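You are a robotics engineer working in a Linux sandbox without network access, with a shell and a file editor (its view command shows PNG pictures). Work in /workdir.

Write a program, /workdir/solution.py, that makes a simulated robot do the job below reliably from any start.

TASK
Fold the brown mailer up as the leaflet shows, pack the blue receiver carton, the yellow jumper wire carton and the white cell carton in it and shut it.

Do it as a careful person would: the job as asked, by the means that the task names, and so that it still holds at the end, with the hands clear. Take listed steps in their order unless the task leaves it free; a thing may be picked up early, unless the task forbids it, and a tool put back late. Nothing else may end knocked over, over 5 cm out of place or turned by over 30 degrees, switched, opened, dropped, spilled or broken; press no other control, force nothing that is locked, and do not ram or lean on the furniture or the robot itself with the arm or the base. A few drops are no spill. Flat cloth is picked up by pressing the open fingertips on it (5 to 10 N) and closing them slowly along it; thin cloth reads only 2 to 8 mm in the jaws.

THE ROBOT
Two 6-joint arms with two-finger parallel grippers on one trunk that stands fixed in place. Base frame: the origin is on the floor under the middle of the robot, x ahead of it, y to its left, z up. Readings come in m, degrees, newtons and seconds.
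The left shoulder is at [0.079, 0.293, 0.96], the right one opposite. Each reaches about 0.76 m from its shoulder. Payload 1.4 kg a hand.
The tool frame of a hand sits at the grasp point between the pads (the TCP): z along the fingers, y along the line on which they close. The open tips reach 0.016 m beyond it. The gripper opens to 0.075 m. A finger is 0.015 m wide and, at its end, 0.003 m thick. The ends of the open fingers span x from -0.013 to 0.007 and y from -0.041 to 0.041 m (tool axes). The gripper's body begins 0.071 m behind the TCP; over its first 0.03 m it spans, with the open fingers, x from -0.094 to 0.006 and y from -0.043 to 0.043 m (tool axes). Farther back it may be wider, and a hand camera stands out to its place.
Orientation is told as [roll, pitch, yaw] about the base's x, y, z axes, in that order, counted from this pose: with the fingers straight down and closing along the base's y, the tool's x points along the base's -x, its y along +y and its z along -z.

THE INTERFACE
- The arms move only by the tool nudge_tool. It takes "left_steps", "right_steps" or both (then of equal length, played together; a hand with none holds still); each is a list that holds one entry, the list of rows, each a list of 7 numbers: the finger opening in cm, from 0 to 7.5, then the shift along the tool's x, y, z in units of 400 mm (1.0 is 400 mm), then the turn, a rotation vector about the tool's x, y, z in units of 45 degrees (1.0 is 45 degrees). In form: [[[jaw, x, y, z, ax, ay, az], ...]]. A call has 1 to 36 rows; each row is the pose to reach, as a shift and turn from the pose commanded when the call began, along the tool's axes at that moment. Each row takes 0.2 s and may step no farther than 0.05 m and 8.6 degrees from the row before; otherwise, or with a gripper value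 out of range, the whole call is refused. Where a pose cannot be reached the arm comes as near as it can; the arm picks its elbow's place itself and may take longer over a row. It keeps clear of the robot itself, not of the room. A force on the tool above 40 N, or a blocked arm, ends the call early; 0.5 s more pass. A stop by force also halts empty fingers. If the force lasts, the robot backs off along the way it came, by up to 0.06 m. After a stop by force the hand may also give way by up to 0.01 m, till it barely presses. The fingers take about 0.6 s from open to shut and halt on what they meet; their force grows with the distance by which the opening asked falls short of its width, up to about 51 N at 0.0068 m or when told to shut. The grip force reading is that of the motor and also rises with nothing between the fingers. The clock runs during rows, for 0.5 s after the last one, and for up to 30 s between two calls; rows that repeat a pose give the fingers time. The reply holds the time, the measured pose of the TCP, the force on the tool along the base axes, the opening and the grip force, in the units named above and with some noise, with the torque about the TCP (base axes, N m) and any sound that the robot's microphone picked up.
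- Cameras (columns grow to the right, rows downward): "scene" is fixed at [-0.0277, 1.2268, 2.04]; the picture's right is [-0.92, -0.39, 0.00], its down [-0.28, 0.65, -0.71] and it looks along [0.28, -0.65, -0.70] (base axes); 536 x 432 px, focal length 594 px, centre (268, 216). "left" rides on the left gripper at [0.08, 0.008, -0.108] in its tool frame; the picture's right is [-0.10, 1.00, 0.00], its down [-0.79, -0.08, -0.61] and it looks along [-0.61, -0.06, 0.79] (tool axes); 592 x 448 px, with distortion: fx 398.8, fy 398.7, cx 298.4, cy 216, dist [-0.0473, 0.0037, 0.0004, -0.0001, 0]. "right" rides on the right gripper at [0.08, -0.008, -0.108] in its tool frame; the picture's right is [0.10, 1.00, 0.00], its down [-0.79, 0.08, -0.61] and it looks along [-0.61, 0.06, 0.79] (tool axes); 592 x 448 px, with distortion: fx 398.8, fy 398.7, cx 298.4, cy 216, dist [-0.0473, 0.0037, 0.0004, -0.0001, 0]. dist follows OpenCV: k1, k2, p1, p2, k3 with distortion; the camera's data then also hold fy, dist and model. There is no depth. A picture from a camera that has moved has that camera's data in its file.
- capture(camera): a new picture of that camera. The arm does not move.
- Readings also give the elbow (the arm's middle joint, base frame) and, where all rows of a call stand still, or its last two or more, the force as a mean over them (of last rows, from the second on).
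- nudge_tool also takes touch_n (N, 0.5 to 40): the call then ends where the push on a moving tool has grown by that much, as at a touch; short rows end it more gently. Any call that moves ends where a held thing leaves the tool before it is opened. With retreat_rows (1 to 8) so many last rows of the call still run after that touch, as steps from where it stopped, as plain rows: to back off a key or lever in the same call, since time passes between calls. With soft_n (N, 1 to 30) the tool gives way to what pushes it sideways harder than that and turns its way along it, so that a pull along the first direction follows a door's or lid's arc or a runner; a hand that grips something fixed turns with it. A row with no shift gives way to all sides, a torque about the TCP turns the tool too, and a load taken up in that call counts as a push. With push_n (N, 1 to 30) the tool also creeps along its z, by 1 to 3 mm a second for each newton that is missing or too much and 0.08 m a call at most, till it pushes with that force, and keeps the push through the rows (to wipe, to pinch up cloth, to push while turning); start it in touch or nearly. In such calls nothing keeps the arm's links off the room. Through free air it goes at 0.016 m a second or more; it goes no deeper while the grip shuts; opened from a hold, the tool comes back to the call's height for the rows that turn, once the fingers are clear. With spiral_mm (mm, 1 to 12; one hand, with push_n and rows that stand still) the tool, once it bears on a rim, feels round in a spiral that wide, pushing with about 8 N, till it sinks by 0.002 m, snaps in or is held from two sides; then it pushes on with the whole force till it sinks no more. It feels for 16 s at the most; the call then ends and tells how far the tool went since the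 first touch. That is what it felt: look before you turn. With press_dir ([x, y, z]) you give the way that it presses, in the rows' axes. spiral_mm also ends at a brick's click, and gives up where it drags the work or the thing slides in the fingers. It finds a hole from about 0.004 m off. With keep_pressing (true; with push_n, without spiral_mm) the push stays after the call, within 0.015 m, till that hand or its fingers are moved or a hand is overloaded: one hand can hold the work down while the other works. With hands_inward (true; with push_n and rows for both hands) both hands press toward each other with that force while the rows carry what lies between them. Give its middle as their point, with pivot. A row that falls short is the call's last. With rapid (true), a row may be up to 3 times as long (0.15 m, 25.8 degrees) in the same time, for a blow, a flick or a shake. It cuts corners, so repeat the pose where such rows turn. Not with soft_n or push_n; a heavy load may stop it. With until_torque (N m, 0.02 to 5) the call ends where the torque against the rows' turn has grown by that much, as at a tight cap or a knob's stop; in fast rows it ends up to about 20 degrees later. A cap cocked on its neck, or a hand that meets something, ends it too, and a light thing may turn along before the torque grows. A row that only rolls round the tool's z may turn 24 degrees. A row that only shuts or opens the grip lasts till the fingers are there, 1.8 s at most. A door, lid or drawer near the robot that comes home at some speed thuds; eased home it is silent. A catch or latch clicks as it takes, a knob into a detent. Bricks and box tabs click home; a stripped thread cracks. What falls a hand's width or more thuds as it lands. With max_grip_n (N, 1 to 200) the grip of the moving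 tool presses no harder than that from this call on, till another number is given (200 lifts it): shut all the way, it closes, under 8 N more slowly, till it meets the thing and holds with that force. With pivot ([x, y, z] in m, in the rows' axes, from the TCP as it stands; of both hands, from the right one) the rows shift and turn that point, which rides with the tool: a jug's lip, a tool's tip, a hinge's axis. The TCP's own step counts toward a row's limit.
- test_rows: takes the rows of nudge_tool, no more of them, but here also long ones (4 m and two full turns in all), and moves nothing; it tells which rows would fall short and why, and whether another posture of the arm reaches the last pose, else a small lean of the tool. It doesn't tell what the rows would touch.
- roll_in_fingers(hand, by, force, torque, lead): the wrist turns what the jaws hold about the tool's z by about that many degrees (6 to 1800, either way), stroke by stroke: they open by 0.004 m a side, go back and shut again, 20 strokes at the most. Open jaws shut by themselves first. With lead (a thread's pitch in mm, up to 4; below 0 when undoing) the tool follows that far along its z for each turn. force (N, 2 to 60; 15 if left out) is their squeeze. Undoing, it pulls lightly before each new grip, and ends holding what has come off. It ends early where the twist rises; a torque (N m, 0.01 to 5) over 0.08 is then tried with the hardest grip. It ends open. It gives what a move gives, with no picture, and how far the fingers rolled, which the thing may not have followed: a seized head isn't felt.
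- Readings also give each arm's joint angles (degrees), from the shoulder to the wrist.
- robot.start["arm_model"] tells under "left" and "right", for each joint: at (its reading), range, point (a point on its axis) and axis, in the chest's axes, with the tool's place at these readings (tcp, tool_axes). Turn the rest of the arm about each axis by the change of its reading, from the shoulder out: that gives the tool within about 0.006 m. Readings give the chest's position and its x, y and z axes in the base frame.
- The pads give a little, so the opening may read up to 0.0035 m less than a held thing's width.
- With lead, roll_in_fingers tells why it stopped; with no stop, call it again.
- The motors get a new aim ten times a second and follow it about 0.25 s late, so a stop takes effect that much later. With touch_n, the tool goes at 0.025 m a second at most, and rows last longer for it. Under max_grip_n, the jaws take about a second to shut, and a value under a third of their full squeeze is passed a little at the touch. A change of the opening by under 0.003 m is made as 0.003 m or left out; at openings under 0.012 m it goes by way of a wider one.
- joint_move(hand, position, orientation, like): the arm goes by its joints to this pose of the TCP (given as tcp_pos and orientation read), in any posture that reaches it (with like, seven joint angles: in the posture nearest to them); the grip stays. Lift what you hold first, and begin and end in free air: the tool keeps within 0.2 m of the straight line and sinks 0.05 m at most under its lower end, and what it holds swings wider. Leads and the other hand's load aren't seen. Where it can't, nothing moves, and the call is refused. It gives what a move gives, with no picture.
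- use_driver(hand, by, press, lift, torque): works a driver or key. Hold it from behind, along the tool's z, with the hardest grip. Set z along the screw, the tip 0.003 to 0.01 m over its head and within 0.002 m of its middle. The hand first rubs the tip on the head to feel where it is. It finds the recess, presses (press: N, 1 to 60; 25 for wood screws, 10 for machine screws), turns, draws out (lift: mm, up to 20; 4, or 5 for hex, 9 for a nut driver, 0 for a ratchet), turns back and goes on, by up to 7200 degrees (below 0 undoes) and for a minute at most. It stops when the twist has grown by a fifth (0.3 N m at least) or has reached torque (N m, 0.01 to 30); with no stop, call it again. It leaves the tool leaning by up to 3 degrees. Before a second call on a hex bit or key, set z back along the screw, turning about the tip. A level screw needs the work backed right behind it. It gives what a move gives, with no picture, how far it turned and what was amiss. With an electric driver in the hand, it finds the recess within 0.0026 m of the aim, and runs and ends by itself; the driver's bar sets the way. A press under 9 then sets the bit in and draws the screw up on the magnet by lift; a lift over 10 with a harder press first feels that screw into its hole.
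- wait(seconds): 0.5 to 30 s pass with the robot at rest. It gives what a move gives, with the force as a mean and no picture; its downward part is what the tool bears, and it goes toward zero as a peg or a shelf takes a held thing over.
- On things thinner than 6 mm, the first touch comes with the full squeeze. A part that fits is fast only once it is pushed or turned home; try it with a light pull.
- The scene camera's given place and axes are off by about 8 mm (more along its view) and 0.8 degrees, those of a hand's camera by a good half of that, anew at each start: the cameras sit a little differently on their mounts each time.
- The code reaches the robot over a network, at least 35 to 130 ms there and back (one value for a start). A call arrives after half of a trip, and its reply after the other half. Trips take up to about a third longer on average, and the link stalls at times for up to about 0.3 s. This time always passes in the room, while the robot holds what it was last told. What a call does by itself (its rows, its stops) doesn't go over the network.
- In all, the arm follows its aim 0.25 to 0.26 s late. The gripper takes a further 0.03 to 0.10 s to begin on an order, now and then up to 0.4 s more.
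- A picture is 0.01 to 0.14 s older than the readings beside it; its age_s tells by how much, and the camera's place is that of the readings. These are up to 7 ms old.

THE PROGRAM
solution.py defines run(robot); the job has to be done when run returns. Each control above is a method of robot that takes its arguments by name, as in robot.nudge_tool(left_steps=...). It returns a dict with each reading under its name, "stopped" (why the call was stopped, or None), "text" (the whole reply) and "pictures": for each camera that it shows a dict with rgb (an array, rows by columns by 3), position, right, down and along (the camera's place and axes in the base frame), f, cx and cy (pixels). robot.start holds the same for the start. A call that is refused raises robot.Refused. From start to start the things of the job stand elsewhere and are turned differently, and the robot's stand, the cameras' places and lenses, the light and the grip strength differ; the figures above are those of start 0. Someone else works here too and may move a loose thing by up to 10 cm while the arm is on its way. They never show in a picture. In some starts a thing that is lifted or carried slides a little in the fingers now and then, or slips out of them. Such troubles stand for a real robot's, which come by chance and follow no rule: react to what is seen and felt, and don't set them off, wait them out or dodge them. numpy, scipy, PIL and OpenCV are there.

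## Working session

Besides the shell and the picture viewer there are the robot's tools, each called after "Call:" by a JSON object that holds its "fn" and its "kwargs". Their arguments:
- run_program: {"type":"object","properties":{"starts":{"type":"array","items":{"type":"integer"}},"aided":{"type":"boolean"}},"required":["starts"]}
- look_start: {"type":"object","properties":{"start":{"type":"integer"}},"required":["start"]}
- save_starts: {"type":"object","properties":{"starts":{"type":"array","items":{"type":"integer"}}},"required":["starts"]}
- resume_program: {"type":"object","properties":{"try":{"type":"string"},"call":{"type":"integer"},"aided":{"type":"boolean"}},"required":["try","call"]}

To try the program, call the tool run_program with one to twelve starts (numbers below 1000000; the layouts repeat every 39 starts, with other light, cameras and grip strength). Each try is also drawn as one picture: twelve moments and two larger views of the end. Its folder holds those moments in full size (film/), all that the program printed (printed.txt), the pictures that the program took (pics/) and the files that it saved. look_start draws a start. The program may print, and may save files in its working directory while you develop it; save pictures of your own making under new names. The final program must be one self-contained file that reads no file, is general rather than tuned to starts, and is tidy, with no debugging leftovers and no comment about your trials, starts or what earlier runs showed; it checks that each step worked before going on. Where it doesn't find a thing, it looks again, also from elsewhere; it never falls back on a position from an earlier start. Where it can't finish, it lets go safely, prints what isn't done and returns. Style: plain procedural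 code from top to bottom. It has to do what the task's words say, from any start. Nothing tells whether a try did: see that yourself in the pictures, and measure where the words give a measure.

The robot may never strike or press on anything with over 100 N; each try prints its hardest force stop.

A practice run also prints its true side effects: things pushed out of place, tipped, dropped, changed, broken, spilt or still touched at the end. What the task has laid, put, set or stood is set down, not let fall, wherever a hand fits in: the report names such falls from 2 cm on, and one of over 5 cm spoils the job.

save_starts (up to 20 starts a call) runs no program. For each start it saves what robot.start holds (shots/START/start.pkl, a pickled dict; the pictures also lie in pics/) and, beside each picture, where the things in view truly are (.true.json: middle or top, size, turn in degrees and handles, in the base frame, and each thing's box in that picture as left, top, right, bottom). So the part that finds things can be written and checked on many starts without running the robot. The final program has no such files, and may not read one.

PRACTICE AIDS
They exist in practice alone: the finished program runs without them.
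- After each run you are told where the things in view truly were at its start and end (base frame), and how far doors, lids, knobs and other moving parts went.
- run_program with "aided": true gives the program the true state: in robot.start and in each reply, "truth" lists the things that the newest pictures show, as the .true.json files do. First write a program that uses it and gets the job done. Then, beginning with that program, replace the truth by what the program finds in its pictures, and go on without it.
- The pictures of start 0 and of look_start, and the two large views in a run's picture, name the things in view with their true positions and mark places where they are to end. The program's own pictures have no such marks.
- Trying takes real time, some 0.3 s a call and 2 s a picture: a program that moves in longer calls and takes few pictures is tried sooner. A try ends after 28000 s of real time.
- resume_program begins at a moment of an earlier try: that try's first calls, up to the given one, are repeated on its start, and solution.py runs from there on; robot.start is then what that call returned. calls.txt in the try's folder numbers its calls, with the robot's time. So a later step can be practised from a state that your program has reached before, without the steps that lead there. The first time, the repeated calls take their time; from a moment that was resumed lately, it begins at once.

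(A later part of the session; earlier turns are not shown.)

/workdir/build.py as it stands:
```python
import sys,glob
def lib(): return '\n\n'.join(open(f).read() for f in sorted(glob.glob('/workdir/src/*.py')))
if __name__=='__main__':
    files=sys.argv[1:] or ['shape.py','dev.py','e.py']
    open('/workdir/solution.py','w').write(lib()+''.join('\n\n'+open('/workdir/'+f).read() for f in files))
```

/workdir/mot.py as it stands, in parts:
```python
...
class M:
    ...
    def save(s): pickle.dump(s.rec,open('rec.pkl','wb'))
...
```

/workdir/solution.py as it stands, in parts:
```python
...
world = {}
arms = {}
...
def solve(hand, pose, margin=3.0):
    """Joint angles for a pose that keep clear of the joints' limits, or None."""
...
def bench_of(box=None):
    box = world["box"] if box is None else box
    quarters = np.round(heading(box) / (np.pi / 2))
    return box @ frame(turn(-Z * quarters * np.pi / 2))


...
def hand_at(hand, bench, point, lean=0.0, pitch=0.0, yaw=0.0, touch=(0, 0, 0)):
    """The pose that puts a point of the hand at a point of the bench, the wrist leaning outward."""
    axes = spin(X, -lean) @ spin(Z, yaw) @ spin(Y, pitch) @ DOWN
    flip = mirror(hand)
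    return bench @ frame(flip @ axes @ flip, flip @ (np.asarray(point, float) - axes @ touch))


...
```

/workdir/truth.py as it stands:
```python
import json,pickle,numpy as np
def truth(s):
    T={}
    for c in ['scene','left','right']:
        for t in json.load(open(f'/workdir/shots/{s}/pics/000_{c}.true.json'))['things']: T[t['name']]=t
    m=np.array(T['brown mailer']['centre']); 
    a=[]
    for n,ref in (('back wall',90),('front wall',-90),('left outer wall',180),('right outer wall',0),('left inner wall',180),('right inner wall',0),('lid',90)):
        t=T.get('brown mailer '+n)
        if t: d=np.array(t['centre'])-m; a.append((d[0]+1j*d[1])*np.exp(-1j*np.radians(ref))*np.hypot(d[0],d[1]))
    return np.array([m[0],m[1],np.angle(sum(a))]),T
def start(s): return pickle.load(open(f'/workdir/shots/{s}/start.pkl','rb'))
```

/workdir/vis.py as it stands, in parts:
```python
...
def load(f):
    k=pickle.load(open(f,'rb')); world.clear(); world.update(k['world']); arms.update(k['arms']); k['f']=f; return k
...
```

```bash
cd /workdir && cat src/f_pack.py src/g_lid.py
```

```text
# ------------------------------------------------------ moving the cartons

GRIP = tool((0.002, 0, 0.007), 0, -33)
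PACKING_PLACE = np.array([0.42, 0.07])


def footprint(name, pose):
    length, width, _ = CARTONS[name]
    return place(pose, np.array([(1, 1, 0), (-1, 1, 0), (-1, -1, 0), (1, -1, 0)]) * (length, width, 0) / 2)[:, :2]


def room_from(polygons, point):
    """How far a point lies outside the nearest of some polygons."""
    return -max([cv2.pointPolygonTest(np.float32(corners), (float(point[0]), float(point[1])), True)
                 for corners in polygons] + [-1.0])


def other_footprints(name):
    return [footprint(other, pose) for other, pose in world["cartons"].items() if other != name]


def outline_at(box):
    return place(box, np.c_[OUTLINE, np.zeros(len(OUTLINE))])[:, :2]


def viewing_pose(point):
    """A pose from which the right hand's camera looks down at a point of the table, or None."""
    for pitch in (10, 0, -10, 20, -20, -30):
        for yaw in (0, 30, -30, 60):
            pose = looking_pose("right", np.r_[point, TABLE], 0.3, bearing("right", point) + yaw, pitch)
            corners = place(pose, hand_corners())
            if (corners[:, 2].min() > TABLE + 0.06 and corners[:, 0].max() < 0.62 + 0.5 * max(0, -point[1])
                    and fits("right", pose) and room_for(pose, 0.075) > 0.02):
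                return pose
    return None


def find_cartons(*names):
    """Looks for cartons where they were last, then over the table from place to place."""
    missing, last = list(names), [world["cartons"][name][:2, 3] for name in names if name in world["cartons"]]
    places = [np.array((x, y)) for y in (-0.12, -0.22, 0.0, 0.12, 0.24) for x in (0.33, 0.5, 0.66, 0.23)]
    for point in last + sorted(places, key=lambda point: np.linalg.norm(point - last[0]) if last else 0):
        pose = viewing_pose(point)
        if pose is None:
            continue
        travel_round("right", pose, 0.075, rest=2)
        view = take("right")
        for name in list(missing):
            found = spot_carton(view, name, point, 0.17)
            if found is not None:
                world["cartons"][name] = found
                missing.remove(name)
        if not missing:
            return
    raise Unfinished(f"the {missing[0]} carton isn't found")


def dragging_pose(point, twist):
    """The shut fingertips at a point, with the wrist leaning so that the arm can follow, or None."""
    distance = np.linalg.norm((point - arms["right"]["point"][0])[:2])
    for lean in (0, 5, -5, 10, -10, 15, -15, 30, 45):
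        pitch = np.interp(distance, (0.3, 0.5, 0.7), (0, -20, -50)) + lean
        pose = tool(point, bearing("right", point) * np.clip((distance - 0.3) / 0.2, 0, 1), pitch) @ frame(spin(Z, twist))
        lowest = place(pose, np.vstack([GRIPPER_BODY, GRIPPER_CAMERA]))[:, 2].min()
        if pitch < 37 and lowest > TABLE + 0.02 and fits("right", pose):
            return pose
    return None


def drag_path(name, goals, obstacles):
    """Poses that slide a carton to the nearest of some places to which the way is free."""
    begin = world["cartons"][name][:3, 3] + CARTONS[name][2] * Z
    obstacles = obstacles + other_footprints(name)

    def cost(goal):
        way = [min(room_from(obstacles, begin[:2] + share * (goal - begin[:2])), 0.045) for share in np.linspace(0, 1, 9)]
        return np.linalg.norm(goal - begin[:2]) + 10 * (way[0] - min(way)) + 10 * max(0, 0.06 - room_from(obstacles, goal))

    goal = np.r_[min(goals, key=cost), begin[2]]
    for twist in (0, -75):
        path = [dragging_pose(begin + share * (goal - begin), twist) for share in np.linspace(0, 1, 5)]
        if all(pose is not None for pose in path):
            return path
    raise Unfinished(f"the {name} carton is out of reach")


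def drag(name, path):
    """Slides a carton under the shut fingertips."""
    step = (path[-1] - path[0])[:3, 3]
    log("drag", name, path[0][:3, 3], path[-1][:3, 3])
    travel_round("right", shifted(path[0], 0.07 * Z), 0.0, rest=2)
    go("right", shifted(path[0], 0.012 * Z), rest=1)
    settle("right")
    go("right", (path[0], -5 * Z), speed=0.03, rest=2)
    go("right", *[(pose, 2.5 * unit(step) - 5 * Z) for pose in path], speed=0.07, rest=2)
    go("right", (path[-1], -Z), shifted(path[-1], 0.02 * Z), shifted(path[-1], 0.07 * Z), speed=0.08)
    world["cartons"][name] = shifted(world["cartons"][name], step)
    find_cartons(name)


def free_places():
    """Places on the right of the table to which a carton may be slid."""
    return [np.array((x, y)) for x in np.arange(max(world["near"] + 0.04, 0.25), min(world["far"] - 0.02, 0.68), 0.015)
            for y in np.arange(world["right"], -0.02, 0.015)]


def clear_cartons():
    """Slides every carton out of the room that the mailer and the hands need for the folding."""
    x, y = world["place"]
    needed = [outline_at(box) for box in turning_path(world["box"], 13)]
    needed.append(np.array([(x - 0.12, y), (x - 0.2, y - 0.1), (x - 0.1, y - 0.22), (x + 0.16, y - 0.22), (x + 0.24, y - 0.1), (x + 0.2, y)]))
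    for _ in range(9):
        rooms = {name: min(room_from(needed, corner) for corner in footprint(name, pose)) for name, pose in world["cartons"].items()}
        crowding = [name for name in rooms if rooms[name] < 0.004]
        if not crowding:
            return
        goals = [goal for goal in free_places() if room_from(needed, goal) > 0.046]
        if not goals:
            break
        name = min(crowding, key=lambda name: world["cartons"][name][1, 3])
        drag(name, drag_path(name, goals, [outline_at(world["box"])]))
    raise Unfinished("there is no room to fold the mailer")


def walls_outline(margin=0.0):
    corners = np.array([(1, 1, 0), (-1, 1, 0), (-1, -1, 0), (1, -1, 0)]) * (0.0925 + margin, 0.056 + margin, 0)
    return place(world["box"], corners)[:, :2]


def grasp_of(name, place_at=None):
    """The carton's frame, where it lies or at another place, turned to suit the hand's usual grip; or None."""
    lying = world["cartons"][name]
    lying = lying if place_at is None else flat_frame(*place_at, heading(lying))
    for half in sorted((0, 180), key=lambda half: abs(wrap(heading(lying) + np.radians(half - 45)))):
        carton = lying @ frame(spin(Z, half))
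        poses = [shifted(carton @ GRIP, height * Z) for height in (0, 0.045, 0.09)]
        tips = place(carton, [(0, side * (CARTONS[name][1] / 2 + 0.013), 0) for side in (1, -1)])
        if (min(room_from(other_footprints(name), tip) for tip in tips) > 0.013
                and all(fits("right", pose) and room_for(pose, 0.075) > 0.012 for pose in poses)):
            return carton
    return None


def in_hand():
    return bool(world["carrying"]) and abs(world["reply"]["right_grip_width"] - CARTONS[world["carrying"]][1]) < 0.006


def check_grip():
    if not in_hand():
        raise Hindered("the carton isn't in the hand")


def pick(name):
    """Takes a carton from the table, unless a close look shows that it lies badly for that."""
    jaw = CARTONS[name][1] + 0.022
    travel_round("right", shifted(grasp_of(name) @ GRIP, 0.09 * Z), 0.075)
    go("right", shifted(grasp_of(name) @ GRIP, 0.04 * Z), rest=2)
    found = spot_carton(take("right"), name, world["cartons"][name][:2, 3], 0.02, least=0.5)
    if found is not None:
        world["cartons"][name] = found
    if found is None or grasp_of(name) is None:
        go("right", shifted(arms["right"]["goal"], 0.05 * Z))
        return find_cartons(name)
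    pose = grasp_of(name) @ GRIP
    go("right", shifted(pose, 0.04 * Z), shifted(pose, 0.02 * Z), jaw=jaw, rest=1)
    settle("right")
    go("right", pose, speed=0.06, rest=1)
    settle("right")
    world["carrying"] = name
    log("picked", name, pinch("right", pose, 20))
    check_grip()
    go("right", shifted(pose, 0.085 * Z), speed=0.12)
    check_grip()


def in_mailer(across, up):
    """The grip of a carton over the mailer's floor; higher up it keeps away from the lid."""
    return bench_of() @ frame(origin=(np.interp(up, (0.012, 0.07, 0.09), (0.003, -0.008, -0.035)), across, BOARD + up)) @ GRIP


def set_down(name, across):
    """Lowers the carton in the hand on the mailer's floor and lets go of it."""
    travel_round("right", in_mailer(across, 0.09), rest=1)
    check_grip()
    go("right", in_mailer(across, 0.075), speed=0.08, rest=1)
    settle("right")
    go("right", in_mailer(across, 0.012), speed=0.08, rest=1)
    settle("right")
    go("right", (in_mailer(across, 0), -2.5 * Z), speed=0.03, rest=2)
    mark("down", "right", ("right",))
    world["carrying"] = None
    go("right", in_mailer(across, 0), jaw=CARTONS[name][1] + 0.006, rest=3)
    go("right", *[in_mailer(across, up) for up in (0.02, 0.07, 0.09)], speed=0.1)


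def spread(width):
    """Opens the fingers between the first two cartons to make room for the third."""
    go("right", in_mailer(0, 0.09), jaw=0.0, rest=1)
    go("right", in_mailer(0, 0.07), in_mailer(0, 0.02), speed=0.1, rest=1)
    settle("right")
    go("right", in_mailer(0, 0), speed=0.05, rest=1)
    for jaw in np.linspace(0.012, width, 5):
        go("right", in_mailer(0, 0), jaw=jaw, rest=1)
    go("right", in_mailer(0, 0), jaw=0.035, rest=1)
    go("right", *[in_mailer(0, up) for up in (0.02, 0.07, 0.09)], speed=0.1)


def gather():
    """Slides the outer cartons up to the middle one, out of the way of the lid's wings."""
    go("right", in_mailer(0.02, 0.09), in_mailer(0.02, 0.07), jaw=0.0, rest=1)
    for side in (1, -1):
        begin, end = (in_mailer(side * across, 0.013) for across in (0.047, 0.036))
        force = 2 * unit((end - begin)[:3, 3]) - 5 * Z
        go("right", shifted(begin, 0.025 * Z), shifted(begin, 0.01 * Z), speed=0.1, rest=1)
        settle("right")
        go("right", (begin, -5 * Z), (begin, force), (end, force), speed=0.03, rest=2)
        go("right", (end, -Z), shifted(end, 0.025 * Z), speed=0.06)
    go("right", in_mailer(-0.02, 0.07), in_mailer(-0.02, 0.09), speed=0.1)


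def move_mailer(x, y):
    """Has the left hand carry the open mailer to a place, unless it stands there."""
    if not stands_at(x, y, 0.015, 7):
        travel_round("right", park_pose("right"))
        hold_front("left", x, y)
        free_front()
        look("left")
    travel("left", park_pose("left"))


def fetch():
    """Gets one of the cartons that are left into the hand, or slides it to where that can be done."""
    handy = PACKING_PLACE + (-0.02, -0.195)
    name = min(world["cartons"], key=lambda name: (grasp_of(name) is None, np.linalg.norm(world["cartons"][name][:2, 3] - handy)))
    if grasp_of(name) is not None:
        return pick(name)
    goals = [goal for goal in free_places() if goal[0] < 0.5 and goal[1] < -0.09 and grasp_of(name, goal) is not None]
    if not goals:
        raise Unfinished(f"there is no place at which the {name} carton can be picked up")
    path = drag_path(name, goals, [walls_outline()])
    if min(room_for(shifted(pose, up * Z), 0.0) for pose in path for up in (0, 0.07)) < 0.015:
        move_mailer(*PACKING_PLACE + (0, 0.14))
    drag(name, path)


def account_for(name):
    """Strikes a carton off the list if it is seen in the mailer, or else finds it on the table."""
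    for ahead, pitch in ((-0.075, -10), (-0.05, -25)):
        travel_round("right", bench_of() @ tool((ahead, 0, 0.2), 0, pitch), 0.075, rest=2)
        view = take("right")
        for floor in TABLE + BOARD + np.array([0, 0.01, 0.018]):
            found = spot_carton(view, name, world["box"][:2, 3], 0.075, floor, 0.45)
            if found is not None and room_from([walls_outline()], found[:2, 3]) < -0.012:
                del world["cartons"][name]
                return world["packed"].append(name)
    find_cartons(name)


def pack():
    """Lays two cartons side by side on the mailer's floor, pushes them apart and lays the third between them."""
    spread_out, unsure = False, None
    for _ in range(16):
        try:
            if unsure:
                account_for(unsure); cartons()
                unsure = None
            if not world["cartons"]:
                gather(); cartons()
                return travel_round("right", park_pose("right"), 0.075)
            if not world["carrying"]:
                move_mailer(*PACKING_PLACE)
                if len(world["cartons"]) == 1 and not spread_out:
                    spread(CARTONS[next(iter(world["cartons"]))][1] + 0.010)
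                    spread_out = True
                fetch()
            if world["carrying"]:
                unsure = world["carrying"]
                set_down(unsure, (0.028, -0.028, 0.0)[len(world["packed"])])
        except Hindered as trouble:
            log("HINDERED pack", trouble)
            unsure = None if in_hand() else world["carrying"] or unsure
            world["carrying"] = world["carrying"] if in_hand() else None
            withdraw()
            stand_by("left")
            look("left")
    raise Unfinished("not packed: " + ", ".join(f"the {name} carton" for name in world["cartons"]))
# ----------------------------------------------------------------- the lid
# Angles of the lid and the tuck are counted from upright, toward the robot.

LID_CREASE = np.array([0.055, 0.0, 0.0647])


def leaning(angle):
    """The directions along a panel and out of its outer face."""
    axes = spin(Y, -angle)
    return axes[:, 2], axes[:, 0]


def hold_side(hand):
    """Presses the shut fingers on the top of a side wall, clear of the lid's way."""
    def at(up):
        return hand_at(hand, bench, (-0.035, 0.0885, up), 30, -25)

    bench = bench_of()
    travel(hand, backed_off(at(0.08), 0.06), 0.0)
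    go(hand, at(0.076), rest=1)
    settle(hand)
    go(hand, at(0.067), (at(0.066), -(18 if hand == "left" else 13) * Z), speed=0.03, rest=2)


def leave(hand, distance=0.07):
    pose = arms[hand]["goal"]
    go(hand, pose, backed_off(shifted(pose, 0.01 * Z), 0.01), speed=0.05)
    go(hand, backed_off(shifted(pose, 0.01 * Z), distance))
    stand_by(hand)


def tuck_grip(bench, angle, out=0.048):
    corner = LID_CREASE + 0.1048 * leaning(-1)[0]
    return bench @ frame(spin(Y, -angle), corner) @ hand_at("right", np.eye(4), (0, out, 0.028), 0, -85, -90)


def crease_tuck(hand):
    """Takes the tuck by its right end and turns it down about its crease."""
    if not stands_at(*HOLDS[hand][1][:2], 0.02, 8):
        held_for(hand)
    free_front()
    look("left")
    hold_side("left")
    stand_by(hand)
    look(hand)
    bench, begin = bench_of(), angle_of("tuck")
    travel(hand, tuck_grip(bench, begin, 0.15), 0.04)
    go(hand, tuck_grip(bench, begin), speed=0.1, rest=1)
    settle(hand)
    log(pinch(hand, tuck_grip(bench, begin)))
    twist = np.r_[0, 0, 0, -0.2 * bench[:3, 1]]
    go(hand, *[(tuck_grip(bench, angle), twist) for angle in np.linspace(begin, 95, 13)[1:]], rest=1)
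    mark("tuck", hand)
    go(hand, *[tuck_grip(bench, angle) for angle in np.linspace(95, 55, 6)])
    go(hand, tuck_grip(bench, 55), jaw=0.03, rest=2)
    go(hand, tuck_grip(bench, 55, 0.17))
    world["angles"]["tuck"] = 48.0
    stand_by(hand)
    leave("left")


def fold_wing(hand):
    def stage(angle):
        pose, way, jaw = flap_stage(hand, bench, 0.0793, 1, angle, 0.043, 0.12, 52,
                                    np.interp(angle, (0, 50, 130, 160), (-13, -20, -40, -50)))
        return shifted(pose, 0.002 * bench[:3, 0]), way, jaw

    bench = held_for(hand)
    beside(hand)
    fold_flap(hand, stage, [backed_off(stage(-35)[0], 0.07), stage(-35)[0]], 168 if hand == "right" else 162)
    world["angles"]["wing" + SIGN[hand]] = 93.0


def across_lid(bench, point, roll):
    """The left hand with its jaws along the line ahead and its wrist rolled toward the robot."""
    return bench @ frame(spin(Y, -roll), point) @ tool((0, 0, 0), -90, -25) @ frame(origin=(-0.005, 0, 0))


def on_corner(bench, lid, tuck, radius=0.04):
    """The near fingertip on the tuck, the far one on the lid; the pose, the force it takes and the opening."""
    near = LID_CREASE + 0.1048 * leaning(lid)[0] + np.array([radius, 0.0015]) @ leaning(lid + tuck)
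    roll = np.interp(lid, (0, 35, 60), (8, 10, 32))
    jaw = (0.002 + radius * np.sin(np.radians(tuck))) / np.cos(np.radians(lid - roll))
    jaw += np.interp(tuck, (75, 100), (0.012, 0))
    pose = across_lid(bench, near + spin(Y, -roll) @ X * jaw / 2, roll)
    force = -np.interp(tuck, (50, 100), (0.5, 4.3)) * leaning(lid + tuck)[1] - np.interp(lid, (25, 45), (0, 2.4)) * leaning(lid)[1]
    return pose, bench[:3, :3] @ force, jaw


def on_lid(bench, lid, jaw, roll, radius=0.07):
    """The far fingertip on the lid."""
    far = LID_CREASE + np.array([radius, 0.0015]) @ leaning(lid)
    return across_lid(bench, far - spin(Y, -roll) @ X * jaw / 2, roll), -3.5 * bench[:3, :3] @ leaning(lid)[1], jaw


def steer(hand, stages, extra, plane, limit):
    """Follows stages (pose, force, opening), adding the force within a plane that keeps the tips on their way."""
    for pose, force, jaw in stages:
        go(hand, (pose, force + extra), speed=0.06, jaw=jaw, rest=1)
        lag = (pose - true_pose(hand))[:3, 3]
        levers = jacobian_at(hand, arms[hand]["q"])[:3]
        extra = extra + 0.4 * np.linalg.solve(levers / STIFFNESS @ levers.T + 0.002 * np.eye(3), lag)
        extra -= plane * (extra @ plane)
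        extra *= min(1, limit / np.linalg.norm(extra))
    return extra


def shut_lid(hand):
    """Brings the lid down with one finger while the other bends the tuck in behind the front wall."""
    hold_side("right")
    stand_by(hand)
    look(hand)
    bench = bench_of()
    first = on_corner(bench, 0, 45)[0]
    travel(hand, shifted(first, 0.04 * Z + 0.08 * bench[:3, 1]), 0.045)
    go(hand, shifted(first, 0.04 * Z), shifted(first, 0.01 * Z), rest=1)
    settle(hand)
    extra = np.zeros(3)
    for part in (((3, 55), (8, 65), (14, 75), (20, 85), (26, 94), (32, 102), (38, 108)), ((44, 112), (50, 113), (55, 113)),
                 ((59, 113),), ((63, 112),)):
        extra = steer(hand, [on_corner(bench, lid, tuck) for lid, tuck in part], extra, bench[:3, 1], 2.5)
        mark("l%d" % part[-1][0], hand)
    steer(hand, [on_lid(bench, *stage) for stage in ((66, 0.05, 32), (70, 0.056, 25), (74, 0.06, 15), (79, 0.06, 8),
                                                     (85, 0.06, 0), (90, 0.06, 0))], np.zeros(3), bench[:3, 1], 8)
    go(hand, (on_lid(bench, 90, 0.06, 0)[0], -12 * Z), rest=2)
    mark("pressed", hand)
    world["robot"].wait(seconds=30)
    let_go(hand)
    world["angles"].update(lid=90.0, tuck=90.0)
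    stand_by(hand)
    leave("right")
```

```bash
cd /workdir && sed -n '/CK front/,/lift_side/p' runs/093_start5/log.txt | cut -c1-220; echo; sed -n '/CK left/,$p' runs/093_start29/log.txt | head -24 | cut -c1-250; ls runs/093_start5 | tr '\n' ' '
```

```text
CK front 141
  fit 0.88
look l   err [ 1.6 -4.5] -0.0 moved [ 0. -2.]
  fit 0.93
look r   err [0.7 0.2] -0.0 moved [5. 5.]
    r at [ 51.2 -53.4  35.4] goal [ 47.1 -52.9  30. ] dq [-0.2  1.6 -1.2  1.5  0.1  0.1] F [-6.5, -4.9, 2.9]
flap bw=65 fw=87 lfe=-1 rbe=161 rfe=-1 | [0.438, 0.157, 0.741] -90.0 t0
  fit 0.97
look r  back ear+=99/98 back=67/67 err [2. 0.] 0.2 moved [2. 0.]
    r at [-27.9 -59.8  37.7] goal [-27.4 -60.5  36. ] dq [ 0.8  1.5 -1.2  1.5 -2.1  0.7] F [-6.9, -7.4, 2.1]
flap bw=67 fw=87 lbe=-10 lfe=-1 rbe=98 rfe=143 | [0.44, 0.158, 0.742] -89.0 t0
  fit 0.94
look r  front ear+=85/87 back ear+=98/98 back=67/67 err [ 3.5 -0.2] -0.2 moved [2. 0.]
CK ears+ 219
    r at [ 59.4 -77.5  20.7] goal [ 61.5 -71.7  33.9] dq [ 1.4 -2.6  1.4 -1.3 -1.   1.1] F [15.8, 1.5, -5.2]
upright bw=83 fw=92 lbe=-10 lfe=-1 low=1 rbe=98 rfe=87 rlwg=-1 | [0.44, 0.159, 0.746] -89.0 t4
  fit 0.93
look r  back=82/82 err [ 2.3 -0.5] 0.5 moved [-0.  1.]
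AGAIN right_back_wall
    r at [ 57.8 -72.8  21.4] goal [ 61.5 -71.7  33.9] dq [ 0.9 -2.4  1.   0.  -1.1  0.6] F [14.6, 3.5, -5.6]
upright bw=84 fw=90 lbe=-10 lfe=-1 low=1 ld=-1 rbe=98 rfe=87 rlwg=-1 | [0.439, 0.158, 0.744] -89.0 t3
  fit 0.94
look r  back=83/83 err [ 1.3 -0.2] 0.0 moved [-1.  0.]
AGAIN right_back_wall
    r at [ 56.6 -74.1  29.7] goal [ 61.5 -71.7  33.9] dq [  0.9  10.3 -25.3  16.7  -2.4  -1.2] F [7.5, 2.2, -4.6]
upright bw=93 fw=88 lbe=-10 lfe=-1 ld=-1 rbe=98 rfe=87 rlwg=-1 | [0.439, 0.158, 0.742] -90.0 t0
  ! 242 stopped in row 4 (right hand): the force on the tool passed its limit at 40 N (the readings are from after the stop); the commanded pose is now the measured one stopped in row 4 (right hand): the force on the too
HINDERED right_back_wall stopped in row 4 (right hand): the force on the tool passed its limit at 40 N (the readings are from after the stop); the commanded pose is now the measured one
  ?? right stop 0 is -5 mm under the table
  fit 0.93
look r  back=86/86 err [2.5 1.8] 0.4 moved [-43.   4.]
HINDERED lift_side a pose was out of reach

CK left 460
  fit 0.91
look l   err [ 4.4 -0.9] 0.4 moved [ 3. -0.]
  carton yellow 0.51
carton yellow [ 0.428 -0.144  0.74 ] err [-1.7  1.4] 3.5
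picked yellow 0.0213
HINDERED pack the carton isn't in the hand
  fit 0.9
look l   err [ 2.9 -2.7] -0.0 moved [-2. -2.]
HINDERED pack a pose was out of reach
  fit 0.9
look l   err [ 3.  -2.8] 0.2 moved [ 0. -0.]
HINDERED pack a pose was out of reach
  fit 0.9
look l   err [ 2.7 -1.6] 0.3 moved [0. 1.]
HINDERED pack a pose was out of reach
  fit 0.9
look l   err [ 3.8 -2.6] -0.1 moved [ 1. -1.]
HINDERED pack a pose was out of reach
  fit 0.9
look l   err [ 2.5 -2.1] 0.1 moved [-1.  1.]
HINDERED pack a pose was out of reach
  fit 0.9
look l   err [ 5.2 -2.7] -0.4 moved [ 3. -1.]
calls.txt ck_back.pkl ck_ears+.pkl ck_found.pkl ck_front.pkl ck_placed.pkl film film.png k001.pkl k002.pkl k003.pkl k006.pkl k009.pkl k010.pkl k011.pkl k013.pkl k015.pkl k017.pkl k019.pkl k021.pkl k022.pkl k023.pkl k024.pkl log.txt pics printed.txt s001_carton_r.png s002_carton_r.png s003_look_r.png s003_look_s.png s004_raised_s.png s005_over_s.png s006_look_l.png s006_look_s.png s007_tipped_s.png s008_over_s.png s009_look_r.png s009_look_s.png s010_look_l.png s010_look_s.png s011_look_r.png s011_look_s.png s012_flap_s.png s013_look_r.png s013_look_s.png s014_flap_s.png s015_look_r.png s015_look_s.png s016_upright_s.png s017_look_r.png s017_look_s.png s018_upright_s.png s019_look_r.png s019_look_s.png s020_upright_s.png s021_look_r.png s021_look_s.png s022_look_r.png s022_look_s.png s023_look_r.png s023_look_s.png s024_look_r.png s024_look_s.png s025_fail_s.png s026_fail_l.png s027_fail_r.png solution.py 
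```

```bash
cd /workdir && cat mont.py crop.py | head -60; sed -n '225,250p' runs/093_start5/calls.txt | cut -c1-200
```

```text
import sys,glob
from PIL import Image,ImageDraw
def mont(files,out,cols=4,sc=0.75,rot=False):
    ims=[Image.open(f).convert('RGB') for f in files]
    w=int(max(i.width for i in ims)*sc);h=int(max(i.height for i in ims)*sc)
    rows=(len(ims)+cols-1)//cols
    W=Image.new('RGB',(w*min(cols,len(ims)),h*rows))
    for k,(i,f) in enumerate(zip(ims,files)):
        i=i.resize((int(i.width*sc),int(i.height*sc)),Image.LANCZOS)
        ImageDraw.Draw(i).text((3,3),f.split('/')[-1][:-4],fill=(255,255,0))
        W.paste(i,((k%cols)*w,(k//cols)*h))
    W.save(out)
if __name__=='__main__':
    mont(sys.argv[3:],'/workdir/v/a.png',int(sys.argv[1]),float(sys.argv[2]))
import sys,glob
from PIL import Image,ImageDraw
# crop.py run x0 y0 x1 y1 zoom cols pattern...
run=glob.glob(f'/workdir/runs/{int(sys.argv[1]):03d}_*')[0]; box=tuple(map(int,sys.argv[2:6])); z=float(sys.argv[6]); cols=int(sys.argv[7])
fs=[f for p in sys.argv[8:] for f in sorted(glob.glob(run+'/'+p))]
w,h=int((box[2]-box[0])*z),int((box[3]-box[1])*z); W=Image.new('RGB',(w*min(cols,len(fs)),h*((len(fs)+cols-1)//cols)))
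for k,f in enumerate(fs):
    i=Image.open(f).convert('RGB').crop(box).resize((w,h),Image.LANCZOS); ImageDraw.Draw(i).text((3,3),f.split('/')[-1][:-4],fill=(255,255,0)); W.paste(i,((k%cols)*w,(k//cols)*h))
W.save('/workdir/v/a.png')
225 629.6 s nudge_tool
226 633.0 s nudge_tool
227 633.1 s capture
228 633.2 s capture
229 639.2 s nudge_tool
230 641.6 s nudge_tool
231 643.9 s nudge_tool
232 644.0 s capture
233 646.2 s nudge_tool
234 648.7 s nudge_tool
235 652.2 s nudge_tool
236 652.3 s capture
237 652.4 s capture
238 658.3 s nudge_tool
239 660.8 s nudge_tool
240 663.2 s nudge_tool
241 663.3 s capture
242 664.9 s nudge_tool
243 665.7 s joint_move
244 666.5 s nudge_tool
245 667.2 s joint_move
246 668.1 s joint_move
247 669.3 s nudge_tool
248 671.0 s nudge_tool
249 671.8 s joint_move
250 673.0 s nudge_tool
```

```bash
cd /workdir && python3 crop.py 93 150 120 400 330 2.0 3 s016* s018* s020* 2>&1; ls runs | grep 093; python3 - <<'E'
import glob
from PIL import Image
r='/workdir/runs/093_start5/'
fs=[r+f for f in ('s016_upright_s.png','s018_upright_s.png','s020_upright_s.png')]
W=Image.new('RGB',(1500,500))
for k,f in enumerate(fs): W.paste(Image.open(f).crop((130,100,380,350)).resize((500,500),Image.LANCZOS),(k*500,0))
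W.save('/workdir/v/a.png')
E
grep -h -A1 "r at" runs/09[0-3]*/log.txt runs/08[5-9]*/log.txt | grep -B1 upright | cut -c1-150 | grep -v '^--' | paste - - | sed -E 's/ +/ /g; s/ (lbe|lfe|rbe|rfe|ld|low|rlwg|llwg)=-?[0-9]+//g' | cut -c1-200
```

```text
093_start12
093_start29
093_start37
093_start5
 r at [ 58.5 -71.4 27.6] goal [ 61.5 -71.7 33.9] dq [ 0.8 -2.4 2.2 -1.2 -0.3 0.8] F [11.3, 4.0, -4.1]	upright bw=93 fw=88 riw=1 rwt=1 | [0.435, 0.164, 0.742] -88.0 t0
 r at [ 58.9 -71.2 29.4] goal [ 61.5 -71.7 33.9] dq [ 0.8 -1.9 1.3 -0. -0.3 0.6] F [11.6, 2.9, -2.5]	upright bw=93 fw=87 | [0.436, 0.163, 0.742] -88.0 t0
 r at [ 58.1 -73.1 25.2] goal [ 61.5 -71.7 33.9] dq [ 1. -2.3 1. 0.3 -0.2 0.9] F [12.6, 2.7, -5.3]	upright bw=93 fw=88 | [0.438, 0.161, 0.742] -89.0 t0
 r at [ 57.4 -71.2 25.6] goal [ 61.5 -71.7 33.9] dq [ 0.8 -2.3 1.4 -0.4 -0.6 0.7] F [12.0, 3.3, -5.6]	upright bw=93 fw=88 | [0.432, 0.155, 0.742] -90.0 t0
 r at [ 60.9 -74.9 22.5] goal [ 61.5 -71.7 33.9] dq [ 1.2 -2.1 0.6 0.6 -1.4 0.4] F [12.3, 1.7, -5.1]	upright bw=92 fw=88 | [0.433, 0.133, 0.742] -93.0 t0
 r at [ 59.9 -73. 26.2] goal [ 61.5 -71.7 33.9] dq [ 1. -2.3 1.5 -0.3 -0.6 0.7] F [10.6, 2.2, -4.0]	upright bw=92 fw=87 | [0.444, 0.157, 0.742] -89.0 t0
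 r at [ 59.1 -71.7 25.1] goal [ 61.5 -71.7 33.9] dq [ 0.8 -2.2 1.3 -0.2 -1. 0.8] F [12.4, 3.3, -5.0]	upright bw=92 fw=90 | [0.44, 0.146, 0.742] -90.0 t1
 r at [ 59. -75.9 22.4] goal [ 61.5 -71.7 33.9] dq [ 1.2 -1.9 0.1 0.4 -1.2 0.7] F [7.1, 0.7, -2.9]	upright bw=92 fw=89 | [0.44, 0.153, 0.742] -90.0 t1
 r at [ 60. -73.4 25.4] goal [ 61.5 -71.7 33.9] dq [ 1. -2.2 1.3 -0.3 -0.8 0.9] F [11.3, 3.5, -5.1]	upright bw=92 fw=88 | [0.435, 0.158, 0.742] -89.0 t0
 r at [ 65.7 -71.9 49.2] goal [ 61.5 -71.7 33.9] dq [ 1.2 1.6 -2.1 3. -0.5 0.7] F [-8.8, -4.6, 1.6]	upright bw=93 fw=89 | [0.434, 0.153, 0.743] -91.0 t2
 r at [ 59.5 -75.1 22.1] goal [ 61.5 -71.7 33.9] dq [ 1.2 -2.4 0.9 0.1 -1. 0.7] F [11.1, 2.4, -5.2]	upright bw=91 fw=88 | [0.433, 0.155, 0.742] -90.0 t0
 r at [ 59.4 -77.5 20.7] goal [ 61.5 -71.7 33.9] dq [ 1.4 -2.6 1.4 -1.3 -1. 1.1] F [15.8, 1.5, -5.2]	upright bw=83 fw=92 | [0.44, 0.159, 0.746] -89.0 t4
 r at [ 57.8 -72.8 21.4] goal [ 61.5 -71.7 33.9] dq [ 0.9 -2.4 1. 0. -1.1 0.6] F [14.6, 3.5, -5.6]	upright bw=84 fw=90 | [0.439, 0.158, 0.744] -89.0 t3
 r at [ 56.6 -74.1 29.7] goal [ 61.5 -71.7 33.9] dq [ 0.9 10.3 -25.3 16.7 -2.4 -1.2] F [7.5, 2.2, -4.6]	upright bw=93 fw=88 | [0.439, 0.158, 0.742] -90.0 t0
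 r at [ 59.9 -72. 23.9] goal [ 61.5 -71.7 33.9] dq [ 0.9 -2.1 0.8 0.8 -1.2 0.5] F [13.3, 2.8, -4.5]	upright bw=92 fw=88 | [0.432, 0.157, 0.742] -91.0 t1
 r at [ 58.8 -73.8 24.2] goal [ 61.5 -71.7 33.9] dq [ 1. -2. 0.6 0.2 -1. 0.8] F [11.6, 3.3, -4.9]	upright bw=92 fw=88 | [0.436, 0.157, 0.742] -89.0 t0
 r at [ 60.1 -75.5 23. ] goal [ 61.5 -71.7 33.9] dq [ 1.3 -2.5 1.4 -0.3 -0.6 0.8] F [12.3, 2.0, -5.1]	upright bw=92 fw=88 | [0.427, 0.165, 0.742] -88.0 t1
 r at [ 59.4 -71.3 23.3] goal [ 61.5 -71.7 33.9] dq [ 0.7 -2.1 0.8 0.6 -1.4 0.6] F [13.2, 3.1, -4.2]	upright bw=92 fw=88 | [0.431, 0.157, 0.742] -91.0 t1
```

View /workdir/v/a.png

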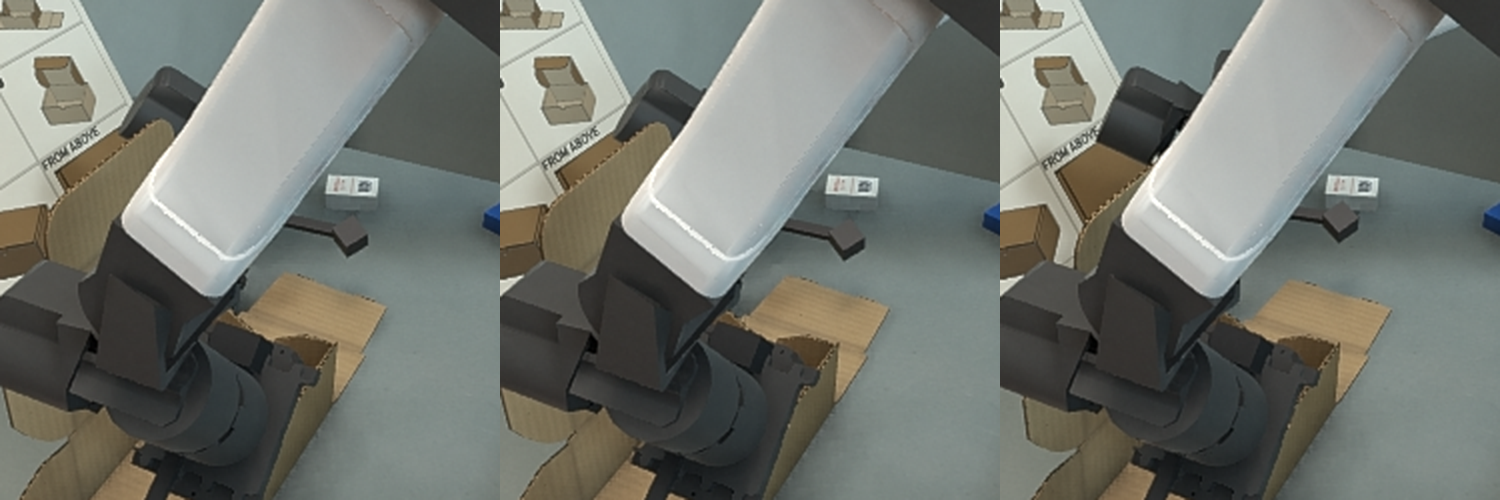

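```bash
cd /workdir && cat off.py; cat > t1.py <<'E'
import pickle,numpy as np
import solution as S
from solution import *
n,w,a=pickle.load(open('runs/093_start5/ck_ears+.pkl','rb'))
world.update(w);arms.update(a)
bench=bench_of()
print(bench[:3,3],np.degrees(arms['right']['range']).T, np.degrees(arms['right']['offset']))
def at(ahead, out=0.072,up=0.034,lean=66,pitch=3,yaw=0):
    return hand_at('right', bench, (ahead, out, up), lean, pitch, yaw, (0.0065, 0, 0))
for p in (at(0.085,0.16),at(0.085),at(0.062),at(0.055),at(0.075,0.1)):
    q=solve('right',p,0); print(None if q is None else np.degrees(q))
E
python3 t1.py
```

```text
import build,types
def log(*a): pass
exec(build.lib())
from truth import truth,start
np.set_printoptions(precision=2,suppress=True,linewidth=200)
def begin(s):
    d=start(s); world.clear(); arms.clear(); set_up(types.SimpleNamespace(start=d)); return {n:view_of(n,d['pictures'][n]) for n in d['pictures']}
import pickle,re
exec(open('/workdir/shape.py').read())
def ck(run,name):
    import glob
    n,w,a=pickle.load(open(glob.glob(f'/workdir/runs/{run if isinstance(run,str) else "%03d_*"%run}/ck_{name}.pkl')[0],'rb')); world.update(w); arms.update(a)
def marg(hand,P):
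    q=solve(hand,P,0)
    if q is None: return '  -  '
    m=np.degrees(np.minimum(q-arms[hand]['range'][:,0],arms[hand]['range'][:,1]-q)); return '%2.0f J%d'%(m.min(),m.argmin()+1)
BOXED={'front':89,'back':89}
for s in '+-': BOXED.update({'front ear'+s:90,'back ear'+s:90,'outer'+s:90,'top'+s:80,'inner'+s:100})
[0.4438 0.1604 0.74  ] [[-148.  -88.    2.  -88.    2. -118.]
 [ 173.  118.  175.   88.  178.  118.]] [-0.2412  0.6256  0.3305 -1.6275  0.045   0.2452]
[14.4028 83.9625 37.7774 35.4777 26.1413 26.4126]
None
[23.7896 81.173  46.0284 15.0308 30.922  43.4268]
[24.0786 78.865  51.0336 11.9504 31.1005 43.8725]
[20.6266 83.1998 40.9162 22.5764 29.0818 38.2781]
```

```bash
cd /workdir && cat dry.py
```

```text
# kinematic dry run: margins of commanded poses per stage/function
exec(open('off.py').read())
import inspect,sys
exec(open('dev.py').read().replace("_LOG=open('log.txt','a')","_LOG=open('/tmp/dry.log','w')"))
move=_move
REC={}
class Fake:
    Refused=RuntimeError; n=0; truth={}
    def wait(s,**k): pass
def setreply():
    r=world['reply']=dict(world['reply'])
    for h in HANDS:
        q=arms[h]['q']-arms[h]['offset']; P=forward(h,q); r[h+'_tcp_pos']=place(P,-TIP); r[h+'_orientation']=Rotation.from_matrix(P[:3,:3]@DOWN).as_euler('xyz',degrees=True)
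        a=np.zeros(7); a[JOINTS]=np.degrees(q); r[h+'_joint angles']=a; r[h+'_grip_width']=CARTONS[world['carrying']][1] if h=='right' and world['carrying'] else max(arms[h]['jaw'],0.0025)
    r['stopped']=None; r['text']=''
CQ={}
def play(aims,**o):
    names=[f.function for f in inspect.stack()][1:]
    names=[n for n in names if n not in('send','move','go','travel','swing','steer','settle','pinch','<module>','dry','<listcomp>','travel_round','work')][::-1]
    key='/'.join(names[:1]+names[1:][-2:]).replace('stage_','')
    R=REC.setdefault(key,{'J':(99,''),'x':(9,''),'A':(9,''),'z':(99,'')})
    n=min(36,len(next(iter(aims.values()))))
    for k in range(n):
        for h,rows in aims.items():
            pose,jaw=rows[k]; q,miss=inverse(h,pose,CQ.get(h,arms[h]['q'])); CQ[h]=q; arms[h]['sent'],arms[h]['jaw']=pose,jaw
            m=np.degrees(np.minimum(q-arms[h]['range'][:,0],arms[h]['range'][:,1]-q)); R['J']=min(R['J'],(round(m.min()),h[0]+'J%d'%(m.argmin()+1)))
            P=place(pose,np.vstack([GRIPPER_BODY,GRIPPER_CAMERA])); 
            d=np.hypot(np.maximum(P[:,0]-0.155,0),np.maximum(P[:,2]-0.87,0))+np.minimum(np.maximum(P[:,0]-0.155,P[:,2]-0.87),0); R['x']=min(R['x'],(round(d.min(),3),h[0]))
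        if k%3==0 or k==n-1:
            c=clearance(*[v for h in HANDS for v in (CQ.get(h,arms[h]['q']),arms[h]['jaw'])]); R['A']=min(R['A'],(round(c[0],3),c[1]+'/'+c[2]))
    if 'latch' in names: world['clicks']+=1
    setreply(); return ''
def adopt_pose(h): return forward(h,read_joints(h))
def mark(*a): pass
def fine(*a): pass
def checkpoint(*a): pass
def keep(*a,**k): pass
def cartons(): pass
def take(n): pass
def look(*a,**k): pass
def look_carton(*a,**k): pass
def look_flat(): pass
def calibrate_again(): pass
def dry(stages_,x=0.43,lim=(10,0.03,0.04),prep=None):
    begin(2); world['robot']=Fake(); REC.clear(); CQ.clear()
    world.update(box=flat_frame(x,0.13,0),place=np.array([x,0.13]),angles={},rolled=[],near=0.2,far=0.7,right=-0.15)
    world['cartons']={n:flat_frame(a,-0.14,0.3) for n,a in zip(CARTONS,(0.36,0.45,0.54))}
    for h in HANDS: travel(h,park_pose(h))
    if prep: prep()
    REC.clear()
    for s in stages_: globals()['stage_'+s]()
    for k,R in REC.items():
        t=[f"{a}={R[a][0]} {R[a][1]}" for a,l in zip('JxA',lim) if R[a][0]<l]
        if t: print(k,' | '.join(t))
_pinch=pinch
def pinch(h,p,f=200):
    _pinch(h,p,f)
    return 0.0025 if inspect.stack()[1].function!='pick' else CARTONS[inspect.stack()[1].frame.f_locals['name']][1]
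if __name__=='__main__': dry(STAGES[2:],float(sys.argv[1]))
```

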